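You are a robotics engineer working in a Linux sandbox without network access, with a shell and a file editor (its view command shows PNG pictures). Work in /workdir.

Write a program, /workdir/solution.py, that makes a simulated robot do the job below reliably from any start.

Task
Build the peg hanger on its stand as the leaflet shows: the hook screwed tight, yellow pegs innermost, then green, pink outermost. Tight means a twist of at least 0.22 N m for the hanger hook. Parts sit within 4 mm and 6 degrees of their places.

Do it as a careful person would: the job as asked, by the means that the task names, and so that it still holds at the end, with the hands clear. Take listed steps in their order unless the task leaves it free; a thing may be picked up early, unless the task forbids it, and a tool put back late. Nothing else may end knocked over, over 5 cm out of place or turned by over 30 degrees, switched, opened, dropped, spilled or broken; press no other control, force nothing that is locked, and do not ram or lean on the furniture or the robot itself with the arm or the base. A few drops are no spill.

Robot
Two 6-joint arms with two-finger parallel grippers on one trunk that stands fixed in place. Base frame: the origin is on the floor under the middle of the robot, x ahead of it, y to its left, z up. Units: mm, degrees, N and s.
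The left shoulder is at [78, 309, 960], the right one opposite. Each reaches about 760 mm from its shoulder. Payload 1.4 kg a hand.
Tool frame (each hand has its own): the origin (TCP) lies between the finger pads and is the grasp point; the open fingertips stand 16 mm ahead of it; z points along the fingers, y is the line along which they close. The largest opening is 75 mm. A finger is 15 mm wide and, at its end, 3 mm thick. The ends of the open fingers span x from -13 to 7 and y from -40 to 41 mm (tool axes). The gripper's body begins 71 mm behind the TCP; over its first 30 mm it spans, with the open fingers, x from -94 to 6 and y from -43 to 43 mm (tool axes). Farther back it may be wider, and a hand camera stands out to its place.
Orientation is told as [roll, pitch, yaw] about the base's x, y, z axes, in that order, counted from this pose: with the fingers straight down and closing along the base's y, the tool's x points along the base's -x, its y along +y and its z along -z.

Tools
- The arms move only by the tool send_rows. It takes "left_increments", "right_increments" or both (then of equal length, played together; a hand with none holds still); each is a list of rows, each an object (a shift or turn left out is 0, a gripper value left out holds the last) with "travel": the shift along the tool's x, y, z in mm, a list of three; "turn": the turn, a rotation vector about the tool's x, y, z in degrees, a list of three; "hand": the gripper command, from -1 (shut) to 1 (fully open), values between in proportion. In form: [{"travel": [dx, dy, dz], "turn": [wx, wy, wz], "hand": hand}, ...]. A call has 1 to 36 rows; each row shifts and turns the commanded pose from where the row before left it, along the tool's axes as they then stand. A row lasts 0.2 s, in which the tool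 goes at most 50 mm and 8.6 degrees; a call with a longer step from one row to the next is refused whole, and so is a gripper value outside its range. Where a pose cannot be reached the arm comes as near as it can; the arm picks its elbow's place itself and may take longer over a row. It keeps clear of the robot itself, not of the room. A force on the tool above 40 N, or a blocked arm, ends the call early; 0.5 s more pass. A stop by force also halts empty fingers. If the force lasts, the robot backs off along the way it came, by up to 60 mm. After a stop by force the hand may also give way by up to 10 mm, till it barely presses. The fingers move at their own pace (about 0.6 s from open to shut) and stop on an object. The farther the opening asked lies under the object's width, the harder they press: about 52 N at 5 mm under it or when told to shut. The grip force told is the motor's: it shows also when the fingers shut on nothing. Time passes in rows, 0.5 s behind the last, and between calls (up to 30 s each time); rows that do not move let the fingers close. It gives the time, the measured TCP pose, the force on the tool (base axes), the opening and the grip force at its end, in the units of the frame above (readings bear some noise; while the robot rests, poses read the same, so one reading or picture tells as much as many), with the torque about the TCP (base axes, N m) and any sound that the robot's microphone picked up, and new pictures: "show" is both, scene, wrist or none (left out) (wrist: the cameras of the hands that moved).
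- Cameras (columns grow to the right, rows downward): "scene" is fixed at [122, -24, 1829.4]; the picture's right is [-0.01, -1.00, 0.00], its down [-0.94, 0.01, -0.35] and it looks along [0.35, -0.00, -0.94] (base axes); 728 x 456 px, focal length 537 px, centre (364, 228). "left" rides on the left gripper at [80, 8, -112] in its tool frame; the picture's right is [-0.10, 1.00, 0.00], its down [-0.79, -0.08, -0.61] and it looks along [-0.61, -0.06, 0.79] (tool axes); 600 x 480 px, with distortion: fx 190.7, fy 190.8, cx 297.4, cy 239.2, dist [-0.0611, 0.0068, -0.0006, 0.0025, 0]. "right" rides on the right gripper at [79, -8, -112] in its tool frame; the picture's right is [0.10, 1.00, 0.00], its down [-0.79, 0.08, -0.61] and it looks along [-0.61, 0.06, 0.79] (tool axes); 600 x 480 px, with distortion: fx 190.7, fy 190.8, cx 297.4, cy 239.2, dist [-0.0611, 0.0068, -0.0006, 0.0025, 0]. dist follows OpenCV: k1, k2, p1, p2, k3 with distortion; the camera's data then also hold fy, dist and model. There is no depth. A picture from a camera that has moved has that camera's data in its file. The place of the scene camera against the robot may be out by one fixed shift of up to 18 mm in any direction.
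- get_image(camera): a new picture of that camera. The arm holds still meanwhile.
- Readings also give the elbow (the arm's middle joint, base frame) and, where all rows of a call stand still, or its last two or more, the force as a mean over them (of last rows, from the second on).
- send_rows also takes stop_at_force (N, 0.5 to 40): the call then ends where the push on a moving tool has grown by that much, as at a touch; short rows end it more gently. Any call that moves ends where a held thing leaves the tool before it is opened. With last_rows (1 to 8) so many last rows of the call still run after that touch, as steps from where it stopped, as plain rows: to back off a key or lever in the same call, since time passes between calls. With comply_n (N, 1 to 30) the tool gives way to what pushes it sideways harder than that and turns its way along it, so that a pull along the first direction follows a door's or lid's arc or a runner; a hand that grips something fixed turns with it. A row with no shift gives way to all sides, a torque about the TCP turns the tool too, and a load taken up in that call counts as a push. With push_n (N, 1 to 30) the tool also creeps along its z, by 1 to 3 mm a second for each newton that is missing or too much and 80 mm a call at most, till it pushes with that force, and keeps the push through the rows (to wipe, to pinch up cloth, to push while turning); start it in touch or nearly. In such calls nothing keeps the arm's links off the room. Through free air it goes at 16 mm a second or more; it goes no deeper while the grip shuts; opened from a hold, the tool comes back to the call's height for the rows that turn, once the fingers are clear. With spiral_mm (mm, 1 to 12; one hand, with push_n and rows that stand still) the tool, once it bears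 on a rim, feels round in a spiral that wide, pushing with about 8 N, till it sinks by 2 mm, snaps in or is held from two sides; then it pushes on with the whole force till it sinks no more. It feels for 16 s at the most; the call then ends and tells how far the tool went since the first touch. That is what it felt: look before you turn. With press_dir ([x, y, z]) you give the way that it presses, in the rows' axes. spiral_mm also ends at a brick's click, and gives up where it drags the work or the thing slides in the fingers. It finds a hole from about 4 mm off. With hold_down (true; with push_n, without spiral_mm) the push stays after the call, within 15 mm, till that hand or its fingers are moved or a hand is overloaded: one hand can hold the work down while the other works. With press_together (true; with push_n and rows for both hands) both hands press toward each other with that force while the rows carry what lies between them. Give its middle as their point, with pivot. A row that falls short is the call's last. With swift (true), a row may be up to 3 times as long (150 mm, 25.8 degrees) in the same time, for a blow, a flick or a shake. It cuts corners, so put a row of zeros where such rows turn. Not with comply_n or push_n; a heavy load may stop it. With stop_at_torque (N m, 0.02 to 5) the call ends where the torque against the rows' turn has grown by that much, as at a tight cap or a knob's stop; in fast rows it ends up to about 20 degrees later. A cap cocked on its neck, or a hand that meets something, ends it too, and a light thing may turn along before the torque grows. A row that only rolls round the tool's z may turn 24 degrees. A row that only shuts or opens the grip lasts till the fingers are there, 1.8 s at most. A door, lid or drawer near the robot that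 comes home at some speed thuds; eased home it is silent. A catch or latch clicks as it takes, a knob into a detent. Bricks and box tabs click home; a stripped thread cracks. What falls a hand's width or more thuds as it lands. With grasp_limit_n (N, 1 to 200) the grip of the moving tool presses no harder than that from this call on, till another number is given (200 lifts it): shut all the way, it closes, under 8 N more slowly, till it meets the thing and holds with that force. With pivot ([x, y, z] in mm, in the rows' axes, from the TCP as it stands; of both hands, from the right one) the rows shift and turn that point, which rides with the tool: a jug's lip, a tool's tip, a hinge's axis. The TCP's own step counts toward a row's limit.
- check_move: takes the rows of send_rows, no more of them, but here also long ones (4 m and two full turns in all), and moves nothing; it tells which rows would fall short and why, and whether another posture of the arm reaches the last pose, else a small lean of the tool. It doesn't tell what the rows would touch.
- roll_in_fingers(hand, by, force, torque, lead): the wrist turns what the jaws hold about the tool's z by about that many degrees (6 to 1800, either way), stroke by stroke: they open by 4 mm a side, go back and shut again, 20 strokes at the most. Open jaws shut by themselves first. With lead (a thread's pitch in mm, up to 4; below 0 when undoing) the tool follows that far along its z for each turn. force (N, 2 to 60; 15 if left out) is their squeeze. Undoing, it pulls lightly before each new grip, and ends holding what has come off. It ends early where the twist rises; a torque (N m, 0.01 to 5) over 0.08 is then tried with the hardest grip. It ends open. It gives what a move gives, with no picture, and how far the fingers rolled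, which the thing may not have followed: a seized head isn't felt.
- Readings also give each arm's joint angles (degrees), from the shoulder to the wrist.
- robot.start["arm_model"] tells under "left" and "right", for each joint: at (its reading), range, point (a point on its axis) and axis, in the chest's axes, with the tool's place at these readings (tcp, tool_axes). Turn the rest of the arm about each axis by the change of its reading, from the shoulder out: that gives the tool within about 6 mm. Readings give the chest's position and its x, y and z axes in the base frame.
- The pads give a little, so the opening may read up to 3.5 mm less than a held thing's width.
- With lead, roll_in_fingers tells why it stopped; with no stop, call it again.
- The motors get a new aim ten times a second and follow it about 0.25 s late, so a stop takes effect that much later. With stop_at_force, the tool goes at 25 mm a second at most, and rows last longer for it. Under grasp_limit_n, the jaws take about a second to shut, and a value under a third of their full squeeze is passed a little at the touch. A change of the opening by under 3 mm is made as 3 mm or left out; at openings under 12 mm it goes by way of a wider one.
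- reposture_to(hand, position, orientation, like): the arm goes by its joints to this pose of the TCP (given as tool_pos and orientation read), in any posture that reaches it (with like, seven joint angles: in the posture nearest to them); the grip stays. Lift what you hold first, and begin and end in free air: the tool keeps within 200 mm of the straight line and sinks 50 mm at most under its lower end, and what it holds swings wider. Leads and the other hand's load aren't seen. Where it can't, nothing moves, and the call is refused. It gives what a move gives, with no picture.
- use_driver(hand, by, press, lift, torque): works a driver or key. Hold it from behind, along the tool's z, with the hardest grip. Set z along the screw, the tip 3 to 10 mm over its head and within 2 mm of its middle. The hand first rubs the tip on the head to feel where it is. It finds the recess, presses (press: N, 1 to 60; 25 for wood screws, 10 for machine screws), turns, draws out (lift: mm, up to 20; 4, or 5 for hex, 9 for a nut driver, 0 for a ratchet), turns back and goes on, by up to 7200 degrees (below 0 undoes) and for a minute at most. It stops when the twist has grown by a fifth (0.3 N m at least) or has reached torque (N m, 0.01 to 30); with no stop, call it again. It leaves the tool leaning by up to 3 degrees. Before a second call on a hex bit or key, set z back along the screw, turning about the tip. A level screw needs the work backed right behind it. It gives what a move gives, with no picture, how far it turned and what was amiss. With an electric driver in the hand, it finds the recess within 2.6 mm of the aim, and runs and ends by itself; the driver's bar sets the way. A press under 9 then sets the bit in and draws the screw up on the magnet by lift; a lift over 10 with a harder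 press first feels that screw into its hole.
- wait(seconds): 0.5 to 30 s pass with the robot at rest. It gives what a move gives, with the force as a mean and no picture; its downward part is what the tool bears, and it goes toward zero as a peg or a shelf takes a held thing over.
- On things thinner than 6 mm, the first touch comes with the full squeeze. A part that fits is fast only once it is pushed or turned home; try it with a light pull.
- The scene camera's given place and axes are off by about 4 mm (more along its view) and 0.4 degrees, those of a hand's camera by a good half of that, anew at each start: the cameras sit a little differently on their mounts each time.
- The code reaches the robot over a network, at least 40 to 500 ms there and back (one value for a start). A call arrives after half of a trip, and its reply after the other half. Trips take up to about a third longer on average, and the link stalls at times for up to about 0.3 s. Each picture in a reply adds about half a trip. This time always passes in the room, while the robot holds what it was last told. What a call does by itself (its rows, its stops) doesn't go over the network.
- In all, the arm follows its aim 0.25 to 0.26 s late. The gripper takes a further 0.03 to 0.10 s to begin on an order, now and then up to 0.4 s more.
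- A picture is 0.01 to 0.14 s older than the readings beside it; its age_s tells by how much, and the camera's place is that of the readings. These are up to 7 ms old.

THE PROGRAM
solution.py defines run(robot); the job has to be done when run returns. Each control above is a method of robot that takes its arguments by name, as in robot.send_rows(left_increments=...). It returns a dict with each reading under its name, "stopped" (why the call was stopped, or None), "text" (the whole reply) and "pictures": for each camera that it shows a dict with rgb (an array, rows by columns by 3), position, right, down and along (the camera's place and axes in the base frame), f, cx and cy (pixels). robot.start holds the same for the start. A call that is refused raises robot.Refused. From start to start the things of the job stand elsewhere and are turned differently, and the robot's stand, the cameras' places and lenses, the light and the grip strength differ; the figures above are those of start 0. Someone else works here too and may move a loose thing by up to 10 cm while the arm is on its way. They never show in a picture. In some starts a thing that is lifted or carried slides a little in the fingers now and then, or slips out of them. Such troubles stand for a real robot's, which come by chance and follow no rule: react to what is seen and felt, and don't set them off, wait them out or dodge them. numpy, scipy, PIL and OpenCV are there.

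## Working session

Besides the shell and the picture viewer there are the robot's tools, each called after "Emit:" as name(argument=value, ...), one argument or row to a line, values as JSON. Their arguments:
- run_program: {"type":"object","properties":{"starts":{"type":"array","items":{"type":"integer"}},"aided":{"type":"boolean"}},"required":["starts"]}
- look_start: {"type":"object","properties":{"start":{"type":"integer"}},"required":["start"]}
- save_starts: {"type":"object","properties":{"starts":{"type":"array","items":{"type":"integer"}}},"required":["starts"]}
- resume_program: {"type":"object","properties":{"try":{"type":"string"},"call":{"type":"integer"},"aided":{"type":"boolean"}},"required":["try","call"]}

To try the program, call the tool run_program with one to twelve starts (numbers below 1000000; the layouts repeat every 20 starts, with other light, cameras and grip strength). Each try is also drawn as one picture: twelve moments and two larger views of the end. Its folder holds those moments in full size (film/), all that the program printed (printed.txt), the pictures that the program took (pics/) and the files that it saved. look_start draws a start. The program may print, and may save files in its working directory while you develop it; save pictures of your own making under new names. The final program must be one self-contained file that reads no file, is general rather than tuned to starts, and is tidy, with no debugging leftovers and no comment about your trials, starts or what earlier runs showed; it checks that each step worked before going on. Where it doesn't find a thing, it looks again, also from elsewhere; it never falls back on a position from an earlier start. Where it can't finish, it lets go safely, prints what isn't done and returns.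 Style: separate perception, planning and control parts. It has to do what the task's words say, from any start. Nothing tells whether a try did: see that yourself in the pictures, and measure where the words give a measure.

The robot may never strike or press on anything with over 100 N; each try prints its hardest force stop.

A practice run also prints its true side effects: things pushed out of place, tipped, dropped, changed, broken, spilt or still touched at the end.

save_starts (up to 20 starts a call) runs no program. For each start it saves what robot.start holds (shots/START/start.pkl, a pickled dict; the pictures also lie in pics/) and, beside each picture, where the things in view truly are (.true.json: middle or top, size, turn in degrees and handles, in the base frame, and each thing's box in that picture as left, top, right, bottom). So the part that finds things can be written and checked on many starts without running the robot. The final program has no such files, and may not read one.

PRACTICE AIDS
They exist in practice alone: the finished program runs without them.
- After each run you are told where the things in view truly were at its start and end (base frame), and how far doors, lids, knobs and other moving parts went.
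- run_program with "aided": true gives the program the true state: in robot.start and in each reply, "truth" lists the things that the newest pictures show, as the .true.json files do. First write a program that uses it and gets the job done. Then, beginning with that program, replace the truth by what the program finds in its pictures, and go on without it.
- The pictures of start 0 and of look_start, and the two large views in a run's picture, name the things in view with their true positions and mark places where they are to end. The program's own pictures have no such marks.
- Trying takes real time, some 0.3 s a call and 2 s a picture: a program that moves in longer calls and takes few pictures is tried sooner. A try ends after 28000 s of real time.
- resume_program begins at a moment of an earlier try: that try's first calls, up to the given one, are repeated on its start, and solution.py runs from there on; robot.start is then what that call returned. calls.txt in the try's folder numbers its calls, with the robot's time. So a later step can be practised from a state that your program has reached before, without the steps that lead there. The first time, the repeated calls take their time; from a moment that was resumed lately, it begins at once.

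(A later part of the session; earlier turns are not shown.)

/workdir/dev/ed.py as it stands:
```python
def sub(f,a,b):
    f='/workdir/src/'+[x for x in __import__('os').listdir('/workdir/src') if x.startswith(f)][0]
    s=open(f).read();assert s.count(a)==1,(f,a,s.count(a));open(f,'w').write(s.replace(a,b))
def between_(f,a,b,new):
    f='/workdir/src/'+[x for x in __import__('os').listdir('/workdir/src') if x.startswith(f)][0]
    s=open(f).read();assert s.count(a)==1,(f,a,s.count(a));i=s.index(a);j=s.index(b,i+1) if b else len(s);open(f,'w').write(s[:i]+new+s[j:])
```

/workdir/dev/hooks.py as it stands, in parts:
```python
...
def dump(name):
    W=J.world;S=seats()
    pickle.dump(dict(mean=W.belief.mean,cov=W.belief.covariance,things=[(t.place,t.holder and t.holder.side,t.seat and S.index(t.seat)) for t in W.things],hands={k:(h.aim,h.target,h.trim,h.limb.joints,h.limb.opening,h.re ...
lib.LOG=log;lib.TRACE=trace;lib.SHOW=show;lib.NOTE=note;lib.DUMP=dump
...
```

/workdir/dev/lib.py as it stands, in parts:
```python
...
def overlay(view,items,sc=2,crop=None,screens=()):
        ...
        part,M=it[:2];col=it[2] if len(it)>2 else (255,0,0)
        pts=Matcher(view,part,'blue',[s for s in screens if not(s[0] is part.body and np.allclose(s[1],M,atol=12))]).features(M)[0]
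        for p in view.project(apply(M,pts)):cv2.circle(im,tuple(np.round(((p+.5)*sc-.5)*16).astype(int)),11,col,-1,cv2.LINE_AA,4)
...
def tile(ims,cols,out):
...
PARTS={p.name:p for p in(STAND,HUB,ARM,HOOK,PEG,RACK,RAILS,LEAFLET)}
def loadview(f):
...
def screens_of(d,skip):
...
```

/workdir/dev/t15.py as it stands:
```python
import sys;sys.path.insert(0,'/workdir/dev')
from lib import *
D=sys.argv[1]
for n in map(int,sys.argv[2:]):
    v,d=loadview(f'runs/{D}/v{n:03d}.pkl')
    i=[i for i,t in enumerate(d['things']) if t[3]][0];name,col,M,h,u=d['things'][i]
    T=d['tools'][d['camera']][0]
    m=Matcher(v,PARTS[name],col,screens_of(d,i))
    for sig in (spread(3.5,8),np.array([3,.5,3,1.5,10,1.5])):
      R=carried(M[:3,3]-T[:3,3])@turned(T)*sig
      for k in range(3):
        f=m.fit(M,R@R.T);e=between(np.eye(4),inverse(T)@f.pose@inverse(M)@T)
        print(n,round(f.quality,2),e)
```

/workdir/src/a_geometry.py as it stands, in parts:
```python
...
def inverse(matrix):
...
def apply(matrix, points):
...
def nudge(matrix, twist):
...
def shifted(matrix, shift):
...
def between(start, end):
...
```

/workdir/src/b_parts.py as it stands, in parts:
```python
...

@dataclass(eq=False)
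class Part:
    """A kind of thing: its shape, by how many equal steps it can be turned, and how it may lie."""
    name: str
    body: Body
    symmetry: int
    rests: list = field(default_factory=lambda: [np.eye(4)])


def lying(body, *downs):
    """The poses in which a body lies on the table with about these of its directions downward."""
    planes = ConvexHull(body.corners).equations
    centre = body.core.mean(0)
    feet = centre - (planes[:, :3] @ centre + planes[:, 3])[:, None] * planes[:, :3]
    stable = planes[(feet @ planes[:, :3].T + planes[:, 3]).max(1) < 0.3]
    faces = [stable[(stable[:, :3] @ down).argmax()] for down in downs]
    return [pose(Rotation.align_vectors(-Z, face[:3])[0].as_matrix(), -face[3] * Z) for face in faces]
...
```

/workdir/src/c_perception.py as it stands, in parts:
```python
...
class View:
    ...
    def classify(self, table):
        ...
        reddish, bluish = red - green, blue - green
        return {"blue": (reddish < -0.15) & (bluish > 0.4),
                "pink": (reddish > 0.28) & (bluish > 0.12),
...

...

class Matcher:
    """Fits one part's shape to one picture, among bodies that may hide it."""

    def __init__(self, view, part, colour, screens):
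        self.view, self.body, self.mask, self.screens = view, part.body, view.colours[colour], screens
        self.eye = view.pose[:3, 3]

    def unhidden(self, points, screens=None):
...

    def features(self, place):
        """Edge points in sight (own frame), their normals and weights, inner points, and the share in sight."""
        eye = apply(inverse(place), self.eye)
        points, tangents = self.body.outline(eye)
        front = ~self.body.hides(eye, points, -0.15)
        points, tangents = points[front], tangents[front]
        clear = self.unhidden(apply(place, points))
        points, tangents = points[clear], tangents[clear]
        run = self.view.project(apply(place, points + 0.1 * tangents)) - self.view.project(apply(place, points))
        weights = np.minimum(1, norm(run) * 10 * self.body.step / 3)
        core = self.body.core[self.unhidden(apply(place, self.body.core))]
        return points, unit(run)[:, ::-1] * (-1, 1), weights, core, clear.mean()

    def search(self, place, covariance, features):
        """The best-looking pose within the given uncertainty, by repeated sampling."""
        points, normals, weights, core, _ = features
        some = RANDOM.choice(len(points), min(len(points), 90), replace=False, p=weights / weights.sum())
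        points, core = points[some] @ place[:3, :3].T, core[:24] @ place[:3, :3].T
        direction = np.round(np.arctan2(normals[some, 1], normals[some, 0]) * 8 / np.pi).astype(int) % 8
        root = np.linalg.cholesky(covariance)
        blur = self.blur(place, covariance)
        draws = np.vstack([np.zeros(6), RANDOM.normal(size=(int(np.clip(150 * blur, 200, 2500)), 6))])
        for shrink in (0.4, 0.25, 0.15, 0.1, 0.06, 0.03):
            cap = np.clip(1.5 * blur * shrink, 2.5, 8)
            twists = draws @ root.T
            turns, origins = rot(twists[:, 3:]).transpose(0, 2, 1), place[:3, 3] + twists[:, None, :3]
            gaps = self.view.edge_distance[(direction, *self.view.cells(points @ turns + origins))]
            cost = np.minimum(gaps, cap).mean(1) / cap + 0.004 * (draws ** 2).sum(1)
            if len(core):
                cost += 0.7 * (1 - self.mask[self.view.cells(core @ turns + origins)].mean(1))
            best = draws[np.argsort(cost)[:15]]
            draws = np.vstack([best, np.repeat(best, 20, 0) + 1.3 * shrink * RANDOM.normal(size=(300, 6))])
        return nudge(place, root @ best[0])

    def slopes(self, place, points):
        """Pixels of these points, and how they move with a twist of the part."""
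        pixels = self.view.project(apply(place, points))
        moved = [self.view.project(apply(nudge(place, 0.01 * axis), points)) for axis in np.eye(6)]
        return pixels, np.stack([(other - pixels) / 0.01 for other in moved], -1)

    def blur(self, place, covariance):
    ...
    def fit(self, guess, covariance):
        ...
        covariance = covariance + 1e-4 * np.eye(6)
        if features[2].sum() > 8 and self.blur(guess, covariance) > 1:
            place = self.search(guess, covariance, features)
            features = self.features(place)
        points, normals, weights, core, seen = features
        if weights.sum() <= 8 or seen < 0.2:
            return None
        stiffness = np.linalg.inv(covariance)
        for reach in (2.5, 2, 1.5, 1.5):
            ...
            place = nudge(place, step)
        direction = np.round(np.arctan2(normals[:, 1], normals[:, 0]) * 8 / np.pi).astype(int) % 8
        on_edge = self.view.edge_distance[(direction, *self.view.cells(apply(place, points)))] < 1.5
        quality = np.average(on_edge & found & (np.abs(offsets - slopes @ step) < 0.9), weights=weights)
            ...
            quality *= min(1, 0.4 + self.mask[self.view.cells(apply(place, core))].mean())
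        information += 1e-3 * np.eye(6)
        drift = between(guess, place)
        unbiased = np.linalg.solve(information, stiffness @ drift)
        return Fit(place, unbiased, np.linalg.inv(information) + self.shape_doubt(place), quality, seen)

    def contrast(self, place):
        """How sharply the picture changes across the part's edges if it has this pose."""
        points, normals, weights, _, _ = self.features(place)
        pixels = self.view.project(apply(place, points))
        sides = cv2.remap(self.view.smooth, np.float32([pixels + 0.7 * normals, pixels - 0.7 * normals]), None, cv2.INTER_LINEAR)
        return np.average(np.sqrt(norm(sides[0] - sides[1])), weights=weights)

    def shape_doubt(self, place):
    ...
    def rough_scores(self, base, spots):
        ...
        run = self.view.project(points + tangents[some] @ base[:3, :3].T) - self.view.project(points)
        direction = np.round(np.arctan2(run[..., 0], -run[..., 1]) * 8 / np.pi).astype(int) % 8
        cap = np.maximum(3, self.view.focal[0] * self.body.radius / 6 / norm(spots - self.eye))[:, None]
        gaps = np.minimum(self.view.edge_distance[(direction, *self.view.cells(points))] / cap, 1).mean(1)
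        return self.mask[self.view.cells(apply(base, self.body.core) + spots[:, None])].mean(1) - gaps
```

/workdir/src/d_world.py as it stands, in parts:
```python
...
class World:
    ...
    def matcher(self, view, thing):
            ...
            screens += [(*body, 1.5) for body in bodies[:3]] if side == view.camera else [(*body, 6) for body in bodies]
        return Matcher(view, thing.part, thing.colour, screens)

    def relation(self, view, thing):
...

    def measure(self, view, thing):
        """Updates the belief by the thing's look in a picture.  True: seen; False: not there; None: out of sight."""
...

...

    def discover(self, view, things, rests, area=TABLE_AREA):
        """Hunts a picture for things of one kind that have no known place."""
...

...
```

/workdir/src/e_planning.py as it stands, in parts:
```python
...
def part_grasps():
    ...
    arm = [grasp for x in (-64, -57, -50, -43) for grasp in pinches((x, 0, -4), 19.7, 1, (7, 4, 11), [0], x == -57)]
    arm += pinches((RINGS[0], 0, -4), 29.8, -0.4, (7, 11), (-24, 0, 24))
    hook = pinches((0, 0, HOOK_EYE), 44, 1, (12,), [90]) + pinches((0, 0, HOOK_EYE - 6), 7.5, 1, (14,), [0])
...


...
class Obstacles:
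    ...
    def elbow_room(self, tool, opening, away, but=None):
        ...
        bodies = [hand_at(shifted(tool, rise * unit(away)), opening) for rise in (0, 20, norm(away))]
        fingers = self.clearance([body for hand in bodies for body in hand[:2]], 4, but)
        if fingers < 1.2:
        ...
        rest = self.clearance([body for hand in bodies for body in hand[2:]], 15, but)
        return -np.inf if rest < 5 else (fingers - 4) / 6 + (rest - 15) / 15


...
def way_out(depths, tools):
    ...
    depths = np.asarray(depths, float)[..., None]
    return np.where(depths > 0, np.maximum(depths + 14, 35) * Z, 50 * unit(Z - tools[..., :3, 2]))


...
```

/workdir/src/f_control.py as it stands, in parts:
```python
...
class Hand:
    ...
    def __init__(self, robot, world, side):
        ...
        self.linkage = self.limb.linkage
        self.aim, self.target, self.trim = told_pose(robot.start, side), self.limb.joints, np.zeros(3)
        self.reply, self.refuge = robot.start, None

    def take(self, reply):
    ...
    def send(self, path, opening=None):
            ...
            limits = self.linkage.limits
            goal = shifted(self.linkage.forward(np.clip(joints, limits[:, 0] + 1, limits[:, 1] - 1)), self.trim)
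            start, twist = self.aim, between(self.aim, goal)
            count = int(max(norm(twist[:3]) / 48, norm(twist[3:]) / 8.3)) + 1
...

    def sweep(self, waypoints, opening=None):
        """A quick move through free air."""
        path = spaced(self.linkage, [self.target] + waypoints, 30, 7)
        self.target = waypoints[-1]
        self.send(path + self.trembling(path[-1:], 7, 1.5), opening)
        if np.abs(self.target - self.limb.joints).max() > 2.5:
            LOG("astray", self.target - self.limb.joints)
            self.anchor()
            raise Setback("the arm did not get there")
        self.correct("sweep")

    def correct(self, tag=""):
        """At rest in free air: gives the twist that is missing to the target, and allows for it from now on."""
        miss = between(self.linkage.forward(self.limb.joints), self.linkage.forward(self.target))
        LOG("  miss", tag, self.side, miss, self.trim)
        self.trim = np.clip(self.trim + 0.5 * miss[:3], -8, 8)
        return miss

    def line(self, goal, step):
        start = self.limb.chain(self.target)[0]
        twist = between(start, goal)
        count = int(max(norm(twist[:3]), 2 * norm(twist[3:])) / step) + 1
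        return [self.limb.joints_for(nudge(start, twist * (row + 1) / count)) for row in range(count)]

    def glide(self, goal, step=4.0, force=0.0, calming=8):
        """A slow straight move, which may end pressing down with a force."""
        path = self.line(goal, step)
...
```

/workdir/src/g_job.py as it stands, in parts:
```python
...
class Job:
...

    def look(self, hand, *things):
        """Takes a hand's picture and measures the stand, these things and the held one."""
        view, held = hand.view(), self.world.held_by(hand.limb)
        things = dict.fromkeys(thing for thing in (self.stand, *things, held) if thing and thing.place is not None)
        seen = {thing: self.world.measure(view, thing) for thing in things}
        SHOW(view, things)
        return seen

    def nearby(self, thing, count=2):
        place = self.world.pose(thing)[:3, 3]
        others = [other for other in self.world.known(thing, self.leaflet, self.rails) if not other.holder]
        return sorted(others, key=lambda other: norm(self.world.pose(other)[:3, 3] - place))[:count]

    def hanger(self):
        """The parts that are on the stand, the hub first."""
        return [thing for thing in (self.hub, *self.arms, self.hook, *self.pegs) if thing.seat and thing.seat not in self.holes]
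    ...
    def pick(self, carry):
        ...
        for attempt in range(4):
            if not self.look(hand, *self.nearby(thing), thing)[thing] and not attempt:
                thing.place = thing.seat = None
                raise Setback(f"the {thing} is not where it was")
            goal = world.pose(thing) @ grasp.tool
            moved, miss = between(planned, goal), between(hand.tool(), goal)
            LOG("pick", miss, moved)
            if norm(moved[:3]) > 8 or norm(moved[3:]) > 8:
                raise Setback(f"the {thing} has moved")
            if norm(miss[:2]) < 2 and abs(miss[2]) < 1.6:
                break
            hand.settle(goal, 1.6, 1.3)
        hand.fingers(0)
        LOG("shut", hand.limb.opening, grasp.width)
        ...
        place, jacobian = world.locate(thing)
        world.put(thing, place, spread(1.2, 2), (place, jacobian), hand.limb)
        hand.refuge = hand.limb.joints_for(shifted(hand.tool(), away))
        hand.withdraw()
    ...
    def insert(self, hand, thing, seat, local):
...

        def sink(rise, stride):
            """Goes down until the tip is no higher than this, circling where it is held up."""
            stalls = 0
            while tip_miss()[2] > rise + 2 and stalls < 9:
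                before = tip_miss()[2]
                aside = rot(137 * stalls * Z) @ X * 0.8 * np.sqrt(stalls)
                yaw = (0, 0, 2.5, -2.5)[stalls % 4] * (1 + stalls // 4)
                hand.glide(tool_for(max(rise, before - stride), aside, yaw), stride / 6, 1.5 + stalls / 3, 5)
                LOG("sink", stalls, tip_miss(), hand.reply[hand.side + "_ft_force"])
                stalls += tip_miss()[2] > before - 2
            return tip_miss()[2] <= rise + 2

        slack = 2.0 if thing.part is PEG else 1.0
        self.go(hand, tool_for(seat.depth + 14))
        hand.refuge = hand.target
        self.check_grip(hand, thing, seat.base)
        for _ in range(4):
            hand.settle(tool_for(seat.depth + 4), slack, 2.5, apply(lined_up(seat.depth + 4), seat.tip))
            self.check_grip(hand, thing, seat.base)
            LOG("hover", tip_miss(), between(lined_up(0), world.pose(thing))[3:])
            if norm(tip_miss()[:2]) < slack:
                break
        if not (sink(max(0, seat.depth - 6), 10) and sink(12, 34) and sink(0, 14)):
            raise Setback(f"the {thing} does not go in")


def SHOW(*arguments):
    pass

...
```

View /workdir/v/a.png

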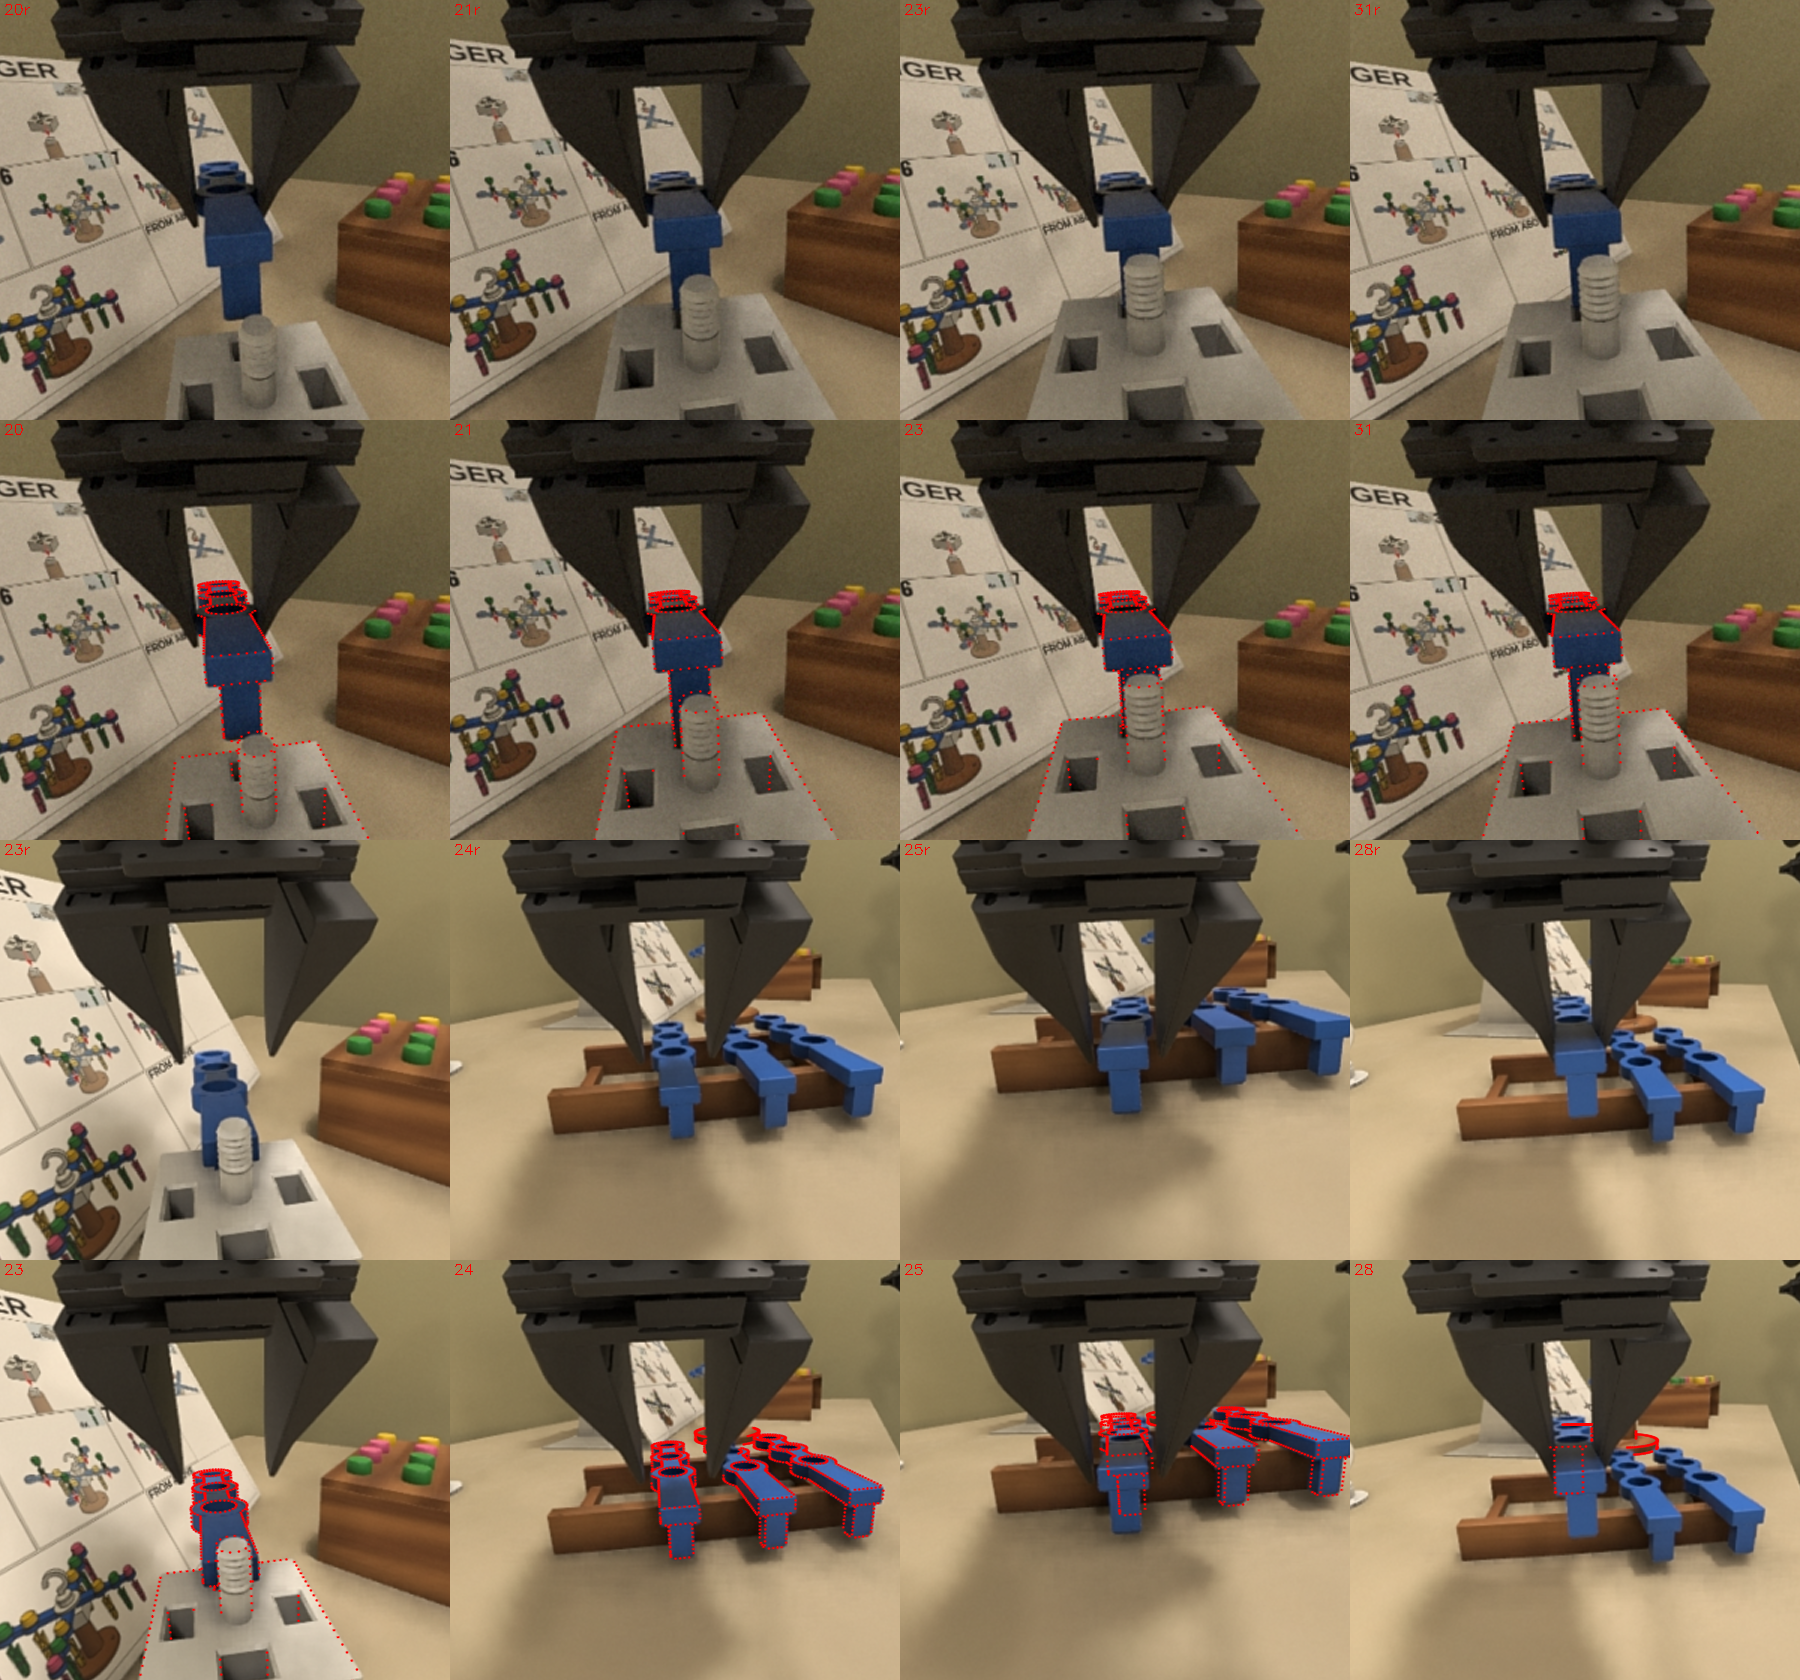

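```bash
cd /workdir; cat > dev/fq.py <<'EOF'
"""usage: fq.py scale crop run:n[:index]...  shows which edge points agree (green) after a wide fit"""
import sys;sys.path.insert(0,'/workdir/dev')
from lib import *
sc=float(sys.argv[1]);c=[int(x) for x in sys.argv[2].split(',')];ims=[]
for a in sys.argv[3:]:
    D,n,*k=a.split(':');v,d=loadview(f'runs/{D}/v{int(n):03d}.pkl')
    idx=[i for i,t in enumerate(d['things']) if (t[3] if not k else t[4] and t[0]==k[0])]
    i=min(idx,key=lambda i:norm(d['things'][i][2][:3,3]-d['tools'][d['camera']][0][:3,3]));name,col,M,h,u=d['things'][i]
    m=Matcher(v,PARTS[name],col,screens_of(d,i))
    f=max([m.fit(M,np.diag(s**2)) for s in (spread(.7,.7),spread(2,4),spread(3.5,8))],key=lambda f:f.quality if f else 0);P=f.pose
    pts,nor,w,core,seen=m.features(P);px=v.project(apply(P,pts));off,found=v.seek_edges(px,nor,1.5)
    direction = np.round(np.arctan2(nor[:, 1], nor[:, 0]) * 8 / np.pi).astype(int) % 8
    on=v.edge_distance[(direction,*v.cells(apply(P,pts)))]<1.5
    im=cv2.resize(np.clip(255*(d['rgb']/255)**.7,0,255).astype(np.uint8),None,fx=sc,fy=sc,interpolation=cv2.INTER_CUBIC)
    for p,o,fo,of,ww in zip(px,on,found,off,w):
        cv2.circle(im,tuple(np.round(((p+.5)*sc-.5)*16).astype(int)),int(10+20*ww),(0,255,0) if o and fo and abs(of)<.9 else (255,255,0) if fo and abs(of)<.9 else (255,0,0),-1,cv2.LINE_AA,4)
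    print(a,round(f.quality,2),'mask',m.mask[v.cells(apply(P,core))].mean().round(2),between(M,P))
    ims.append(np.ascontiguousarray(im[::-1,::-1][int(c[1]*sc):int(c[3]*sc),int(c[0]*sc):int(c[2]*sc)]))
tile(ims,len(ims) if len(ims)<5 else (len(ims)+1)//2,'v/a.png')
EOF
python dev/fq.py 4.5 250,210,350,350 016_start20:19 016_start26:20 016_start26:23 016_start25:28
```

```text
016_start20:19 0.44 mask 0.35 [ 2.2  -0.69 -5.    3.9   4.16  0.9 ]
016_start26:20 0.83 mask 0.87 [ 0.24 -0.19 -0.07 -0.08  0.01  0.04]
016_start26:23 0.55 mask 0.38 [ 0.16  1.26  0.12  0.16 -0.38  0.83]
016_start25:28 0.62 mask 0.95 [ 0.04 -0.02  0.09  0.24 -0.36  0.05]
```

View /workdir/v/a.png

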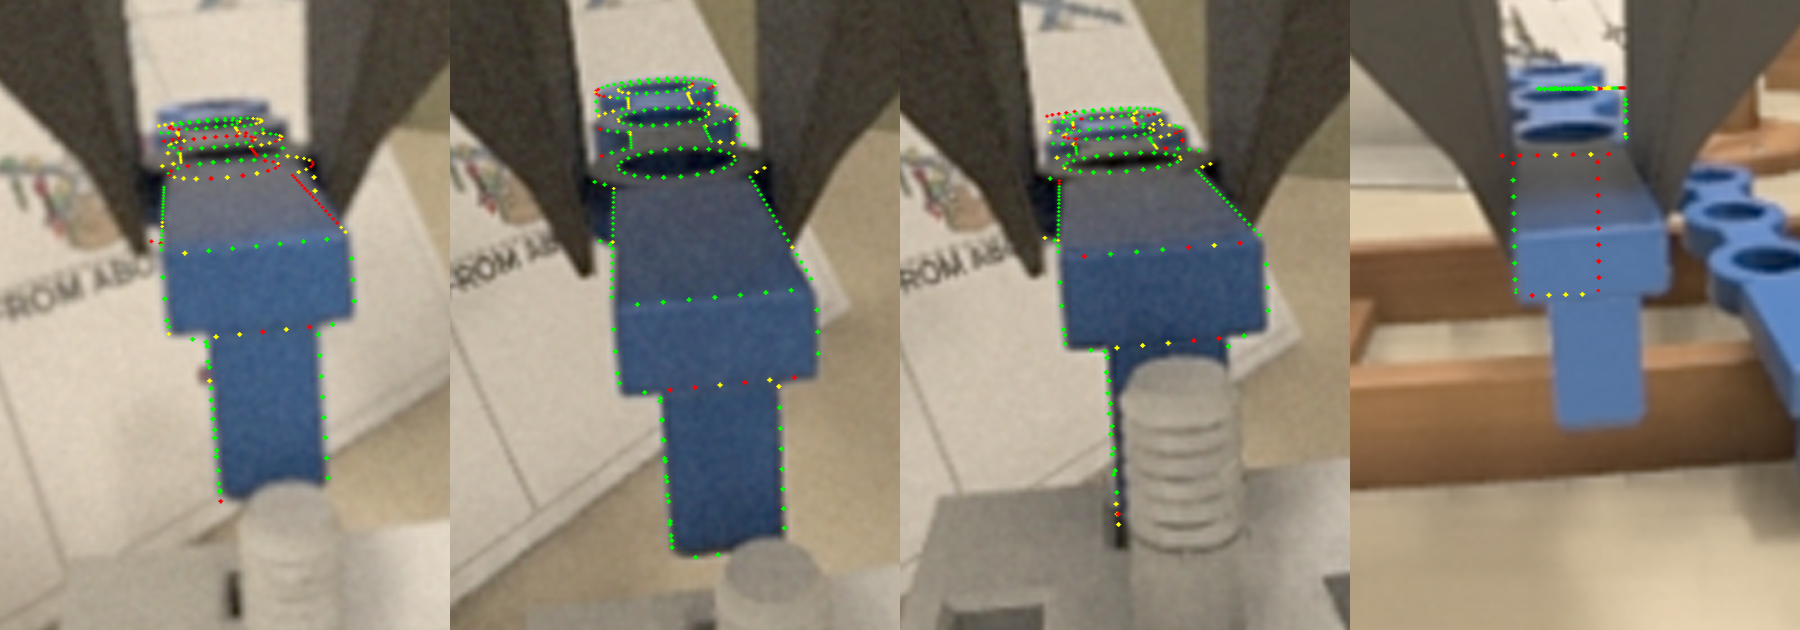

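```bash
cd /workdir/dev; python - <<'EOF'
from ed import *
sub('c_','''    def __init__(self, view, part, colour, screens):
        self.view, self.body, self.mask, self.screens = view, part.body, view.colours[colour], screens
        self.eye = view.pose[:3, 3]
''','''    def __init__(self, view, part, colour, screens, alike=()):
        self.view, self.body, self.mask = view, part.body, view.colours[colour]
        self.eye, self.screens, self.alike = view.pose[:3, 3], screens, alike
''')
between_('c_','    def features(self, place):','    def slopes(self, place, points):','''    def features(self, place):
        eye = apply(inverse(place), self.eye)
        points, tangents = self.body.outline(eye)
        front = ~self.body.hides(eye, points, -0.15)
        points, tangents = points[front], tangents[front]
        clear = self.unhidden(apply(place, points))
        points, tangents = points[clear], tangents[clear]
        run = self.view.project(apply(place, points + 0.1 * tangents)) - self.view.project(apply(place, points))
        weights = np.minimum(2, norm(run) * 10 * self.body.step / 3)
        core = self.body.core[self.unhidden(apply(place, self.body.core))]
        aside = unit(np.cross(points - eye, tangents)) * (norm(points - eye) * 3.5 / self.view.focal[0])[:, None]
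        halo = RANDOM.permutation(np.vstack([points + aside, points - aside]))[:200]
        beyond = eye + 8 * (halo - eye)
        halo = halo[~self.body.hides(eye, beyond, 0.7) & self.unhidden(apply(place, beyond), self.alike)]
        return Features(points, unit(run)[:, ::-1] * (-1, 1), weights, core, halo, clear.mean())

    def coloured(self, points):
        """The share of these points that show the part's colour."""
        return self.mask[self.view.cells(points)].sum(-1) / max(1, points.shape[-2])

    def search(self, place, covariance, features):
        """The best-looking pose within the given uncertainty, by repeated sampling."""
        weights = features.weights
        some = RANDOM.choice(len(weights), min(len(weights), 90), replace=False, p=weights / weights.sum())
        direction = octant(features.normals[some])
        root = np.linalg.cholesky(covariance)
        blur = self.blur(place, covariance)
        draws = np.vstack([np.zeros(6), RANDOM.normal(size=(int(np.clip(150 * blur, 200, 2500)), 6))])
        for shrink in (0.4, 0.25, 0.15, 0.1, 0.06, 0.03):
            cap = np.clip(1.5 * blur * shrink, 2.5, 8)
            twists = draws @ root.T
            turns, origins = (rot(twists[:, 3:]) @ place[:3, :3]).transpose(0, 2, 1), place[:3, 3] + twists[:, None, :3]
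            gaps = self.view.edge_distance[(direction, *self.view.cells(features.points[some] @ turns + origins))]
            cost = (np.minimum(gaps, cap).mean(1) / cap + 0.004 * (draws ** 2).sum(1)
                    + 0.5 * self.coloured(features.halo[:30] @ turns + origins)
                    - 0.5 * self.coloured(features.core[:24] @ turns + origins))
            best = draws[np.argsort(cost)[:15]]
            draws = np.vstack([best, np.repeat(best, 20, 0) + 1.3 * shrink * RANDOM.normal(size=(300, 6))])
        return nudge(place, root @ best[0])

''')
sub('c_','''class Matcher:''','''@dataclass
class Features:
    """What a picture should show of a part, in the part's frame: edges, points within, and points just outside."""
    points: np.ndarray
    normals: np.ndarray
    weights: np.ndarray
    core: np.ndarray
    halo: np.ndarray
    seen: float


def octant(normals):
    return np.round(np.arctan2(normals[..., 1], normals[..., 0]) * 8 / np.pi).astype(int) % 8


class Matcher:''')
sub('c_','''        if features[2].sum() > 8 and self.blur(guess, covariance) > 1:
            place = self.search(guess, covariance, features)
            features = self.features(place)
        points, normals, weights, core, seen = features
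        if weights.sum() <= 8 or seen < 0.2:
''','''        if features.weights.sum() > 8 and self.blur(guess, covariance) > 1:
            place = self.search(guess, covariance, features)
            features = self.features(place)
        points, normals, weights = features.points, features.normals, features.weights
        if weights.sum() <= 8 or features.seen < 0.2:
''')
between_('c_','''        direction = np.round(np.arctan2(normals[:, 1], normals[:, 0]) * 8 / np.pi).astype(int) % 8
        on_edge''','        information += 1e-3','''        on_edge = self.view.edge_distance[(octant(normals), *self.view.cells(apply(place, points)))] < 1.5
        quality = np.average(on_edge & found & (np.abs(offsets - slopes @ step) < 0.9), weights=weights)
        if len(features.core) > 3:
            quality *= min(1, 0.5 + self.coloured(apply(place, features.core)))
        if len(features.halo) > 8:
            quality *= min(1, 1.2 - self.coloured(apply(place, features.halo)))
''')
sub('c_','self.shape_doubt(place), quality, seen)','self.shape_doubt(place), quality, features.seen)')
sub('c_','''        points, normals, weights, _, _ = self.features(place)
        pixels = self.view.project(apply(place, points))
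        sides = cv2.remap(self.view.smooth, np.float32([pixels + 0.7 * normals, pixels - 0.7 * normals]), None, cv2.INTER_LINEAR)
        return np.average(np.sqrt(norm(sides[0] - sides[1])), weights=weights)
''','''        features = self.features(place)
        pixels, aside = self.view.project(apply(place, features.points)), 0.7 * features.normals
        sides = cv2.remap(self.view.smooth, np.float32([pixels + aside, pixels - aside]), None, cv2.INTER_LINEAR)
        return np.average(np.sqrt(norm(sides[0] - sides[1])), weights=features.weights)
''')
sub('c_','''        direction = np.round(np.arctan2(run[..., 0], -run[..., 1]) * 8 / np.pi).astype(int) % 8
''','''        direction = octant(run[..., ::-1] * (-1, 1))
''')
sub('c_','return self.mask[self.view.cells(apply(base, self.body.core) + spots[:, None])].mean(1) - gaps','return self.coloured(apply(base, self.body.core) + spots[:, None]) - gaps')
sub('c_','"blue": (reddish < -0.15) & (bluish > 0.4)','"blue": (reddish < -0.11) & (bluish > 0.34)')
sub('d_','''        return Matcher(view, thing.part, thing.colour, screens)
''','''        alike = [(other.part.body, self.pose(other), 2) for other in self.known(thing) if other.colour == thing.colour]
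        return Matcher(view, thing.part, thing.colour, screens, alike)
''')
EOF
sed -i 's/features(M)\[0\]/features(M).points/' lib.py vw.py
sed -i 's/pts,nor,w,core,seen=m.features(P);/F=m.features(P);pts,nor,w,core=F.points,F.normals,F.weights,F.core;/; s/m=Matcher(v,PARTS\[name\],col,screens_of(d,i))/m=matcher_of(v,d,i)/' fq.py
cat >> lib.py <<'EOF'
def matcher_of(v,d,i):
    name,col=d['things'][i][:2]
    return Matcher(v,PARTS[name],col,screens_of(d,i),[(PARTS[n].body,M,2) for k,(n,c,M,h,u) in enumerate(d['things']) if k!=i and c==col])
EOF
cd ..; sed -i 's/m=Matcher(v,PARTS\[name\],col,screens_of(d,i))/m=matcher_of(v,d,i)/; s/R=carried(M\[:3,3\]-T\[:3,3\])/R=carried(M[:3,3]-apply(T,np.array([0,0,8.])))/' dev/t15.py; python dev/t15.py 016_start20 19 23;python dev/t15.py 016_start26 23;python dev/t15.py 016_start25 28
```

```text
19 0.7 [-1.03 -0.11  1.38  0.07  3.48 -0.09]
19 0.71 [-0.98 -0.03  1.3   0.08  3.47 -0.2 ]
19 0.7 [-1.14 -0.11  1.53  0.11  3.48 -0.13]
19 0.7 [-1.   -0.03  1.35  0.09  3.5  -0.2 ]
19 0.72 [-1.02 -0.05  1.36  0.05  3.48 -0.17]
19 0.7 [-1.31  0.02  1.14 -0.04  3.98 -0.19]
23 0.71 [-0.94 -0.06  1.3   0.01  3.52 -0.12]
23 0.67 [-1.36  0.04  1.21 -0.05  4.02 -0.19]
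23 0.69 [-0.89  0.08  1.25 -0.03  3.55 -0.25]
23 0.72 [-0.98 -0.04  1.34  0.01  3.5  -0.14]
23 0.71 [-0.95 -0.06  1.32  0.03  3.52 -0.13]
23 0.71 [-0.95 -0.05  1.31  0.03  3.52 -0.13]
23 0.69 [ 0.3   0.02 -0.22 -0.09  0.06  0.07]
23 0.67 [-0.07 -0.04  0.07 -0.14  0.21  0.14]
23 0.7 [ 0.39 -0.08 -0.1  -0.15 -0.12  0.23]
23 0.68 [ 0.39 -0.11 -0.04 -0.13 -0.19  0.26]
23 0.69 [ 0.42 -0.06 -0.24 -0.13 -0.04  0.2 ]
23 0.68 [ 0.39 -0.09 -0.04 -0.16 -0.18  0.24]
28 0.56 [-1.56  0.45 -1.65 -1.64 -1.1  -1.81]
28 0.54 [ 2.31  1.2  -6.15 -1.74 -1.07 -4.2 ]
28 0.61 [ 3.51  0.83 -8.12  0.62 -0.76 -3.54]
28 0.6 [ 2.58  0.3  -7.53  1.61 -1.91 -1.7 ]
28 0.6 [-1.37 -0.07 -2.6   0.18 -2.24 -0.38]
28 0.51 [-1.46 -0.04 -1.58 -0.15 -1.09 -0.18]
```

```bash
cd /workdir/dev; python - <<'EOF'
from ed import *
between_('d_','    def measure(self, view, thing):','    def discover(self','''    def mishap(self, thing):
        """The covariance of a slip between the pads or, for a thing at rest, of a small knock."""
        if not thing.holder:
            return np.diag(spread(3.5, 4) ** 2)
        tool = thing.holder.tool()[0]
        root = carried(self.pose(thing)[:3, 3] - apply(tool, 10 * Z)) @ turned(tool) * (3.5, 1, 3.5, 2.5, 9, 2.5)
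        return root @ root.T

    def measure(self, view, thing):
        """Updates the belief by the thing's look in a picture.  True: seen; False: not there; None: out of sight."""
        place, jacobian = self.relation(view, thing)
        expected, matcher = self.belief.spread_of(jacobian), self.matcher(view, thing)
        if not view.shows(apply(place, thing.part.body.core)).any():
            return None
        fit = matcher.fit(place, 2 * expected + np.diag(spread(0.5, 0.5) ** 2))
        for reach, doubtful in ((0.3, 0.75), (1, 0.68), (1, 0.6), (4, GOOD_FIT)):
            if fit and fit.quality < doubtful:
                wide = matcher.fit(place, 2 * expected + reach * self.mishap(thing))
                fit = wide if wide and wide.quality > fit.quality + 0.04 + 0.03 * reach else fit
        TRACE(view, thing, fit, place, expected)
        if fit is None or fit.quality < GOOD_FIT:
            return False if fit and fit.seen > 0.45 else None
        self.absorb(view, thing, fit)
        return True

    def absorb(self, view, thing, fit):
        """Takes in a fit; one far off what was expected means that the thing, or else the hand, has shifted."""
        place, jacobian = self.relation(view, thing)
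        moved = between(place, fit.pose)
        surprise = moved + fit.pull
        if surprise @ np.linalg.solve(self.belief.spread_of(jacobian) + fit.covariance, surprise) > 25:
            if thing.holder:
                axes = turned(thing.holder.tool()[0])
                self.belief.covariance[thing.block, thing.block] += axes.T @ self.mishap(thing) @ axes
            elif thing.loose:
                self.belief.loosen(thing.block, spread(norm(moved[:3]) + 0.5, norm(moved[3:]) + 0.5))
            elif view.camera in self.limbs:
                self.belief.loosen(self.limbs[view.camera].play, 3 * Limb.PLAY)
        self.belief.update(jacobian, surprise, fit.covariance)

''')
sub('e_','(fingers - 4) / 6 + (rest - 15) / 15','(fingers - 5) / 3 + (rest - 15) / 15')
sub('e_','for body in hand[:2]], 4, but)','for body in hand[:2]], 5, but)')
sub('e_','np.maximum(depths + 14, 35)','np.maximum(depths + 18, 35)')
sub('e_','29.8, -0.4, (7, 11)','29.8, 0.2, (7, 11)')
sub('f_','''self.aim, self.target, self.trim = told_pose(robot.start, side), self.limb.joints, np.zeros(3)
        self.reply, self.refuge = robot.start, None
''','''self.aim, self.target = told_pose(robot.start, side), self.limb.joints
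        self.reply, self.refuge, self.misses = robot.start, None, np.zeros((0, 6))
''')
sub('f_','''            goal = shifted(self.linkage.forward(np.clip(joints, limits[:, 0] + 1, limits[:, 1] - 1)), self.trim)
''','''            goal = self.linkage.forward(np.clip(joints, limits[:, 0] + 1, limits[:, 1] - 1))
            goal = shifted(goal, self.trim(goal[:3, 3]))
''')
between_('f_','    def sweep(self','    def line(self','''    def sweep(self, waypoints, opening=None):
        """A quick move through free air that ends slowly."""
        path = spaced(self.linkage, [self.target] + waypoints, 30, 7)
        quick, slow = path[:-1], spaced(self.linkage, ([self.target] + path)[-2:], 6, 2)
        self.target = waypoints[-1]
        self.send(quick + self.trembling(slow, 6), opening)
        miss = self.correct("sweep")
        if norm(miss[:3]) > 15 or norm(miss[3:]) > 3:
            self.misses = self.misses[:-1]
            self.anchor()
            raise Setback("the arm did not get there")

    def correct(self, tag=""):
        """At rest in free air: gives the twist that is missing to the target, and allows for it from now on."""
        tool = self.linkage.forward(self.limb.joints)
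        miss = between(tool, self.linkage.forward(self.target))
        LOG("  miss", tag, self.side, miss, self.trim(tool[:3, 3]), self.target)
        self.misses = np.vstack([self.misses, np.r_[tool[:3, 3], 0.45 * miss[:3]]])
        return miss

    def trim(self, position):
        """The shift of the command that makes up for the misses noted so far, most for those nearby."""
        nearness = 0.25 + 0.75 * np.exp(-0.5 * (norm(self.misses[:, :3] - position) / 90) ** 2)
        return np.clip(nearness @ self.misses[:, 3:], -9, 9)

''')
between_('g_','    def look(self, hand','    def nearby(self','''    def look(self, hand, *things):
        """Takes a hand's picture and measures the stand, these things and the held one."""
        self.latest, held = hand.view(), self.world.held_by(hand.limb)
        things = dict.fromkeys(thing for thing in (self.stand, *things, held) if thing and thing.place is not None)
        seen = {thing: self.world.measure(self.latest, thing) for thing in things}
        SHOW(self.latest, things)
        return seen

    def lose(self, thing, why):
        """Forgets where a thing was, hunts the latest picture for it, and breaks off the step."""
        thing.place = thing.seat = thing.holder = None
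        self.search(self.latest)
        raise Setback(f"the {thing} {why}")

''')
sub('g_','''            if not self.look(hand, *self.nearby(thing), thing)[thing] and not attempt:
                thing.place = thing.seat = None
                raise Setback(f"the {thing} is not where it was")
''','''            seen = self.look(hand, *self.nearby(thing), thing)[thing]
            if not seen and not attempt:
                self.lose(thing, "is not where it was")
''')
sub('g_','''            if norm(moved[:3]) > 8 or norm(moved[3:]) > 8:
''','''            if seen is False or norm(moved[:3]) > 8 or norm(moved[3:]) > 8:
''')
sub('g_','''            if norm(miss[:2]) < 2 and abs(miss[2]) < 1.6:
                break
            hand.settle(goal, 1.6, 1.3)
''','''            if norm(miss[:2]) < 1.8 + 0.3 * attempt and abs(miss[2]) < 1.3 + 0.3 * attempt:
                break
            hand.settle(goal, 1.8, 1.5)
''')
sub('g_','''        world.put(thing, place, spread(1.2, 2), (place, jacobian), hand.limb)
''','''        tool = hand.tool()
        centred = shifted(place, tool[:3, 1] * (tool[:3, 1] @ (tool[:3, 3] - (place @ grasp.tool)[:3, 3])))
        world.put(thing, centred, spread(1.2, 2), (place, jacobian), hand.limb)
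''')
sub('g_','''            thing.place = thing.seat = None
            raise Setback(f"the {thing} did not stay where it was put")
''','''            self.lose(thing, "did not stay where it was put")
''')
between_('g_','        def sink(rise, stride):','def SHOW','''        def sink(rise, stride):
            """Goes down until the tip is no higher than this, circling where it is held up."""
            stalls = 0
            while tip_miss()[2] > rise + 2 and stalls < 9:
                before = tip_miss()[2]
                aside = rot(137 * stalls * Z) @ X * 0.7 * np.sqrt(stalls)
                yaw = (0, 0, 2.5, -2.5)[stalls % 4] * (1 + stalls // 4)
                hand.glide(tool_for(max(rise, before - stride), aside, yaw), stride / 6, 1 + stalls / 3, 5)
                self.look(hand, seat.base)
                LOG("sink", stalls, tip_miss(), between(lined_up(0), world.pose(thing))[3:])
                stalls += tip_miss()[2] > before - 2
            return tip_miss()[2] <= rise + 2

        slack = 2.5 if thing.part is PEG else 1.5
        self.go(hand, tool_for(seat.depth + 18))
        hand.refuge = hand.target
        self.check_grip(hand, thing, seat.base)
        for attempt in range(4):
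            hand.settle(tool_for(seat.depth + 8), slack, 3, apply(lined_up(seat.depth + 8), seat.tip), 2)
            self.check_grip(hand, thing, seat.base)
            LOG("hover", tip_miss(), between(lined_up(0), world.pose(thing))[3:])
            if norm(tip_miss()[:2]) < slack + 0.3 * attempt:
                break
        if not (sink(max(0, seat.depth - 5), 13) and sink(12, 34) and sink(0, 14)):
            raise Setback(f"the {thing} does not go in")


''')
EOF
sed -i 's/h.aim,h.target,h.trim,/h.aim,h.target,h.misses,/g' hooks.py; cd ..; python dev/h3.py p 0 5 2>&1 | cut -c1-200
```

```text
{'hub': (2376, 648), 'arm': (2592, 288), 'hook': (288, 144), 'peg': (5184, 432)}
0 hub [551. 158.] l -1.3 w52 az-94/30>az-45/30 0s
  arms yaw -74 4
    315 l -2.5 w30 az-74/40>az-45/40 0s
    45 l -4.8 w30 az-74/20>az60/28@400,-40,60 1s | r -1.3 w20 az60/27>az45/35 0s
    225 l -2.8 w30 az82/40>az21/40 0s
    135 l -2.6 w30 az82/20>az-69/20 0s
    yellow [583.  48.] r -7.1 w22 az-0/30>az60/30@487,-48,60 2s | l -3.5 w22 az-45/35>az-30/35 1s
    yellow [583. -48.] r -3.3 w22 az45/40>az45/40 1s
    yellow [487.  48.] r -2.9 w22 az30/30>az45/30 1s
    yellow [487. -48.] r -2.2 w22 az-15/25>az15/25 0s
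    green [611.  76.] l -4.8 w22 az-45/50>az15/50 2s
    green [611. -76.] r -3.0 w22 az-0/40>az30/40 0s
    green [459.  76.] r -2.5 w22 az45/30>az45/30 0s
    green [459. -76.] r -2.2 w22 az30/25>az15/25 0s
    pink [640. 105.] l -5.0 w22 az-30/60>az-30/60 2s
    pink [ 640. -105.] r -3.4 w22 az-0/45>az0/45 1s
    pink [430. 105.] r -2.3 w22 az-0/35>az15/35 0s
    pink [ 430. -105.] r -1.9 w22 az-0/20>az15/20 0s
5 hub [651. 237.] l -1.3 w52 az-25/30>az-45/30 0s
  arms yaw -54 4
    315 l -2.5 w30 az-54/40>az-45/40 0s
    45 l -4.9 w30 az-78/20>az-24/13@440,-80,0 1s | r -1.3 w20 az-0/27>az45/35 0s
    225 l -4.6 w30 az-78/10>az-129/4@360,-40,-105 1s | r -1.2 w20 az75/28>az45/20 0s
    135 l -3.2 w30 az102/20>az-69/20 0s
    yellow [583.  48.] l -5.8 w22 az-60/70>az-75/70 2s
    yellow [583. -48.] r -3.0 w22 az-0/40>az30/40 1s
    yellow [487.  48.] r -2.4 w22 az-0/35>az45/35 0s
    yellow [487. -48.] r -2.2 w22 az-15/25>az15/25 0s
    green [611.  76.] l -4.8 w22 az-60/60>az-75/60 2s
    green [611. -76.] r -3.2 w22 az15/40>az30/40 1s
    green [459.  76.] r -2.6 w22 az30/30>az45/30 0s
    green [459. -76.] r -2.2 w22 az30/25>az15/25 0s
    pink [640. 105.] l -4.2 w22 az-45/50>az-45/50 1s
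    pink [ 640. -105.] r -3.3 w22 az-0/45>az0/45 1s
    pink [430. 105.] r -2.3 w22 az-0/35>az15/35 0s
    pink [ 430. -105.] r -1.9 w22 az-0/20>az-0/20 0s
```

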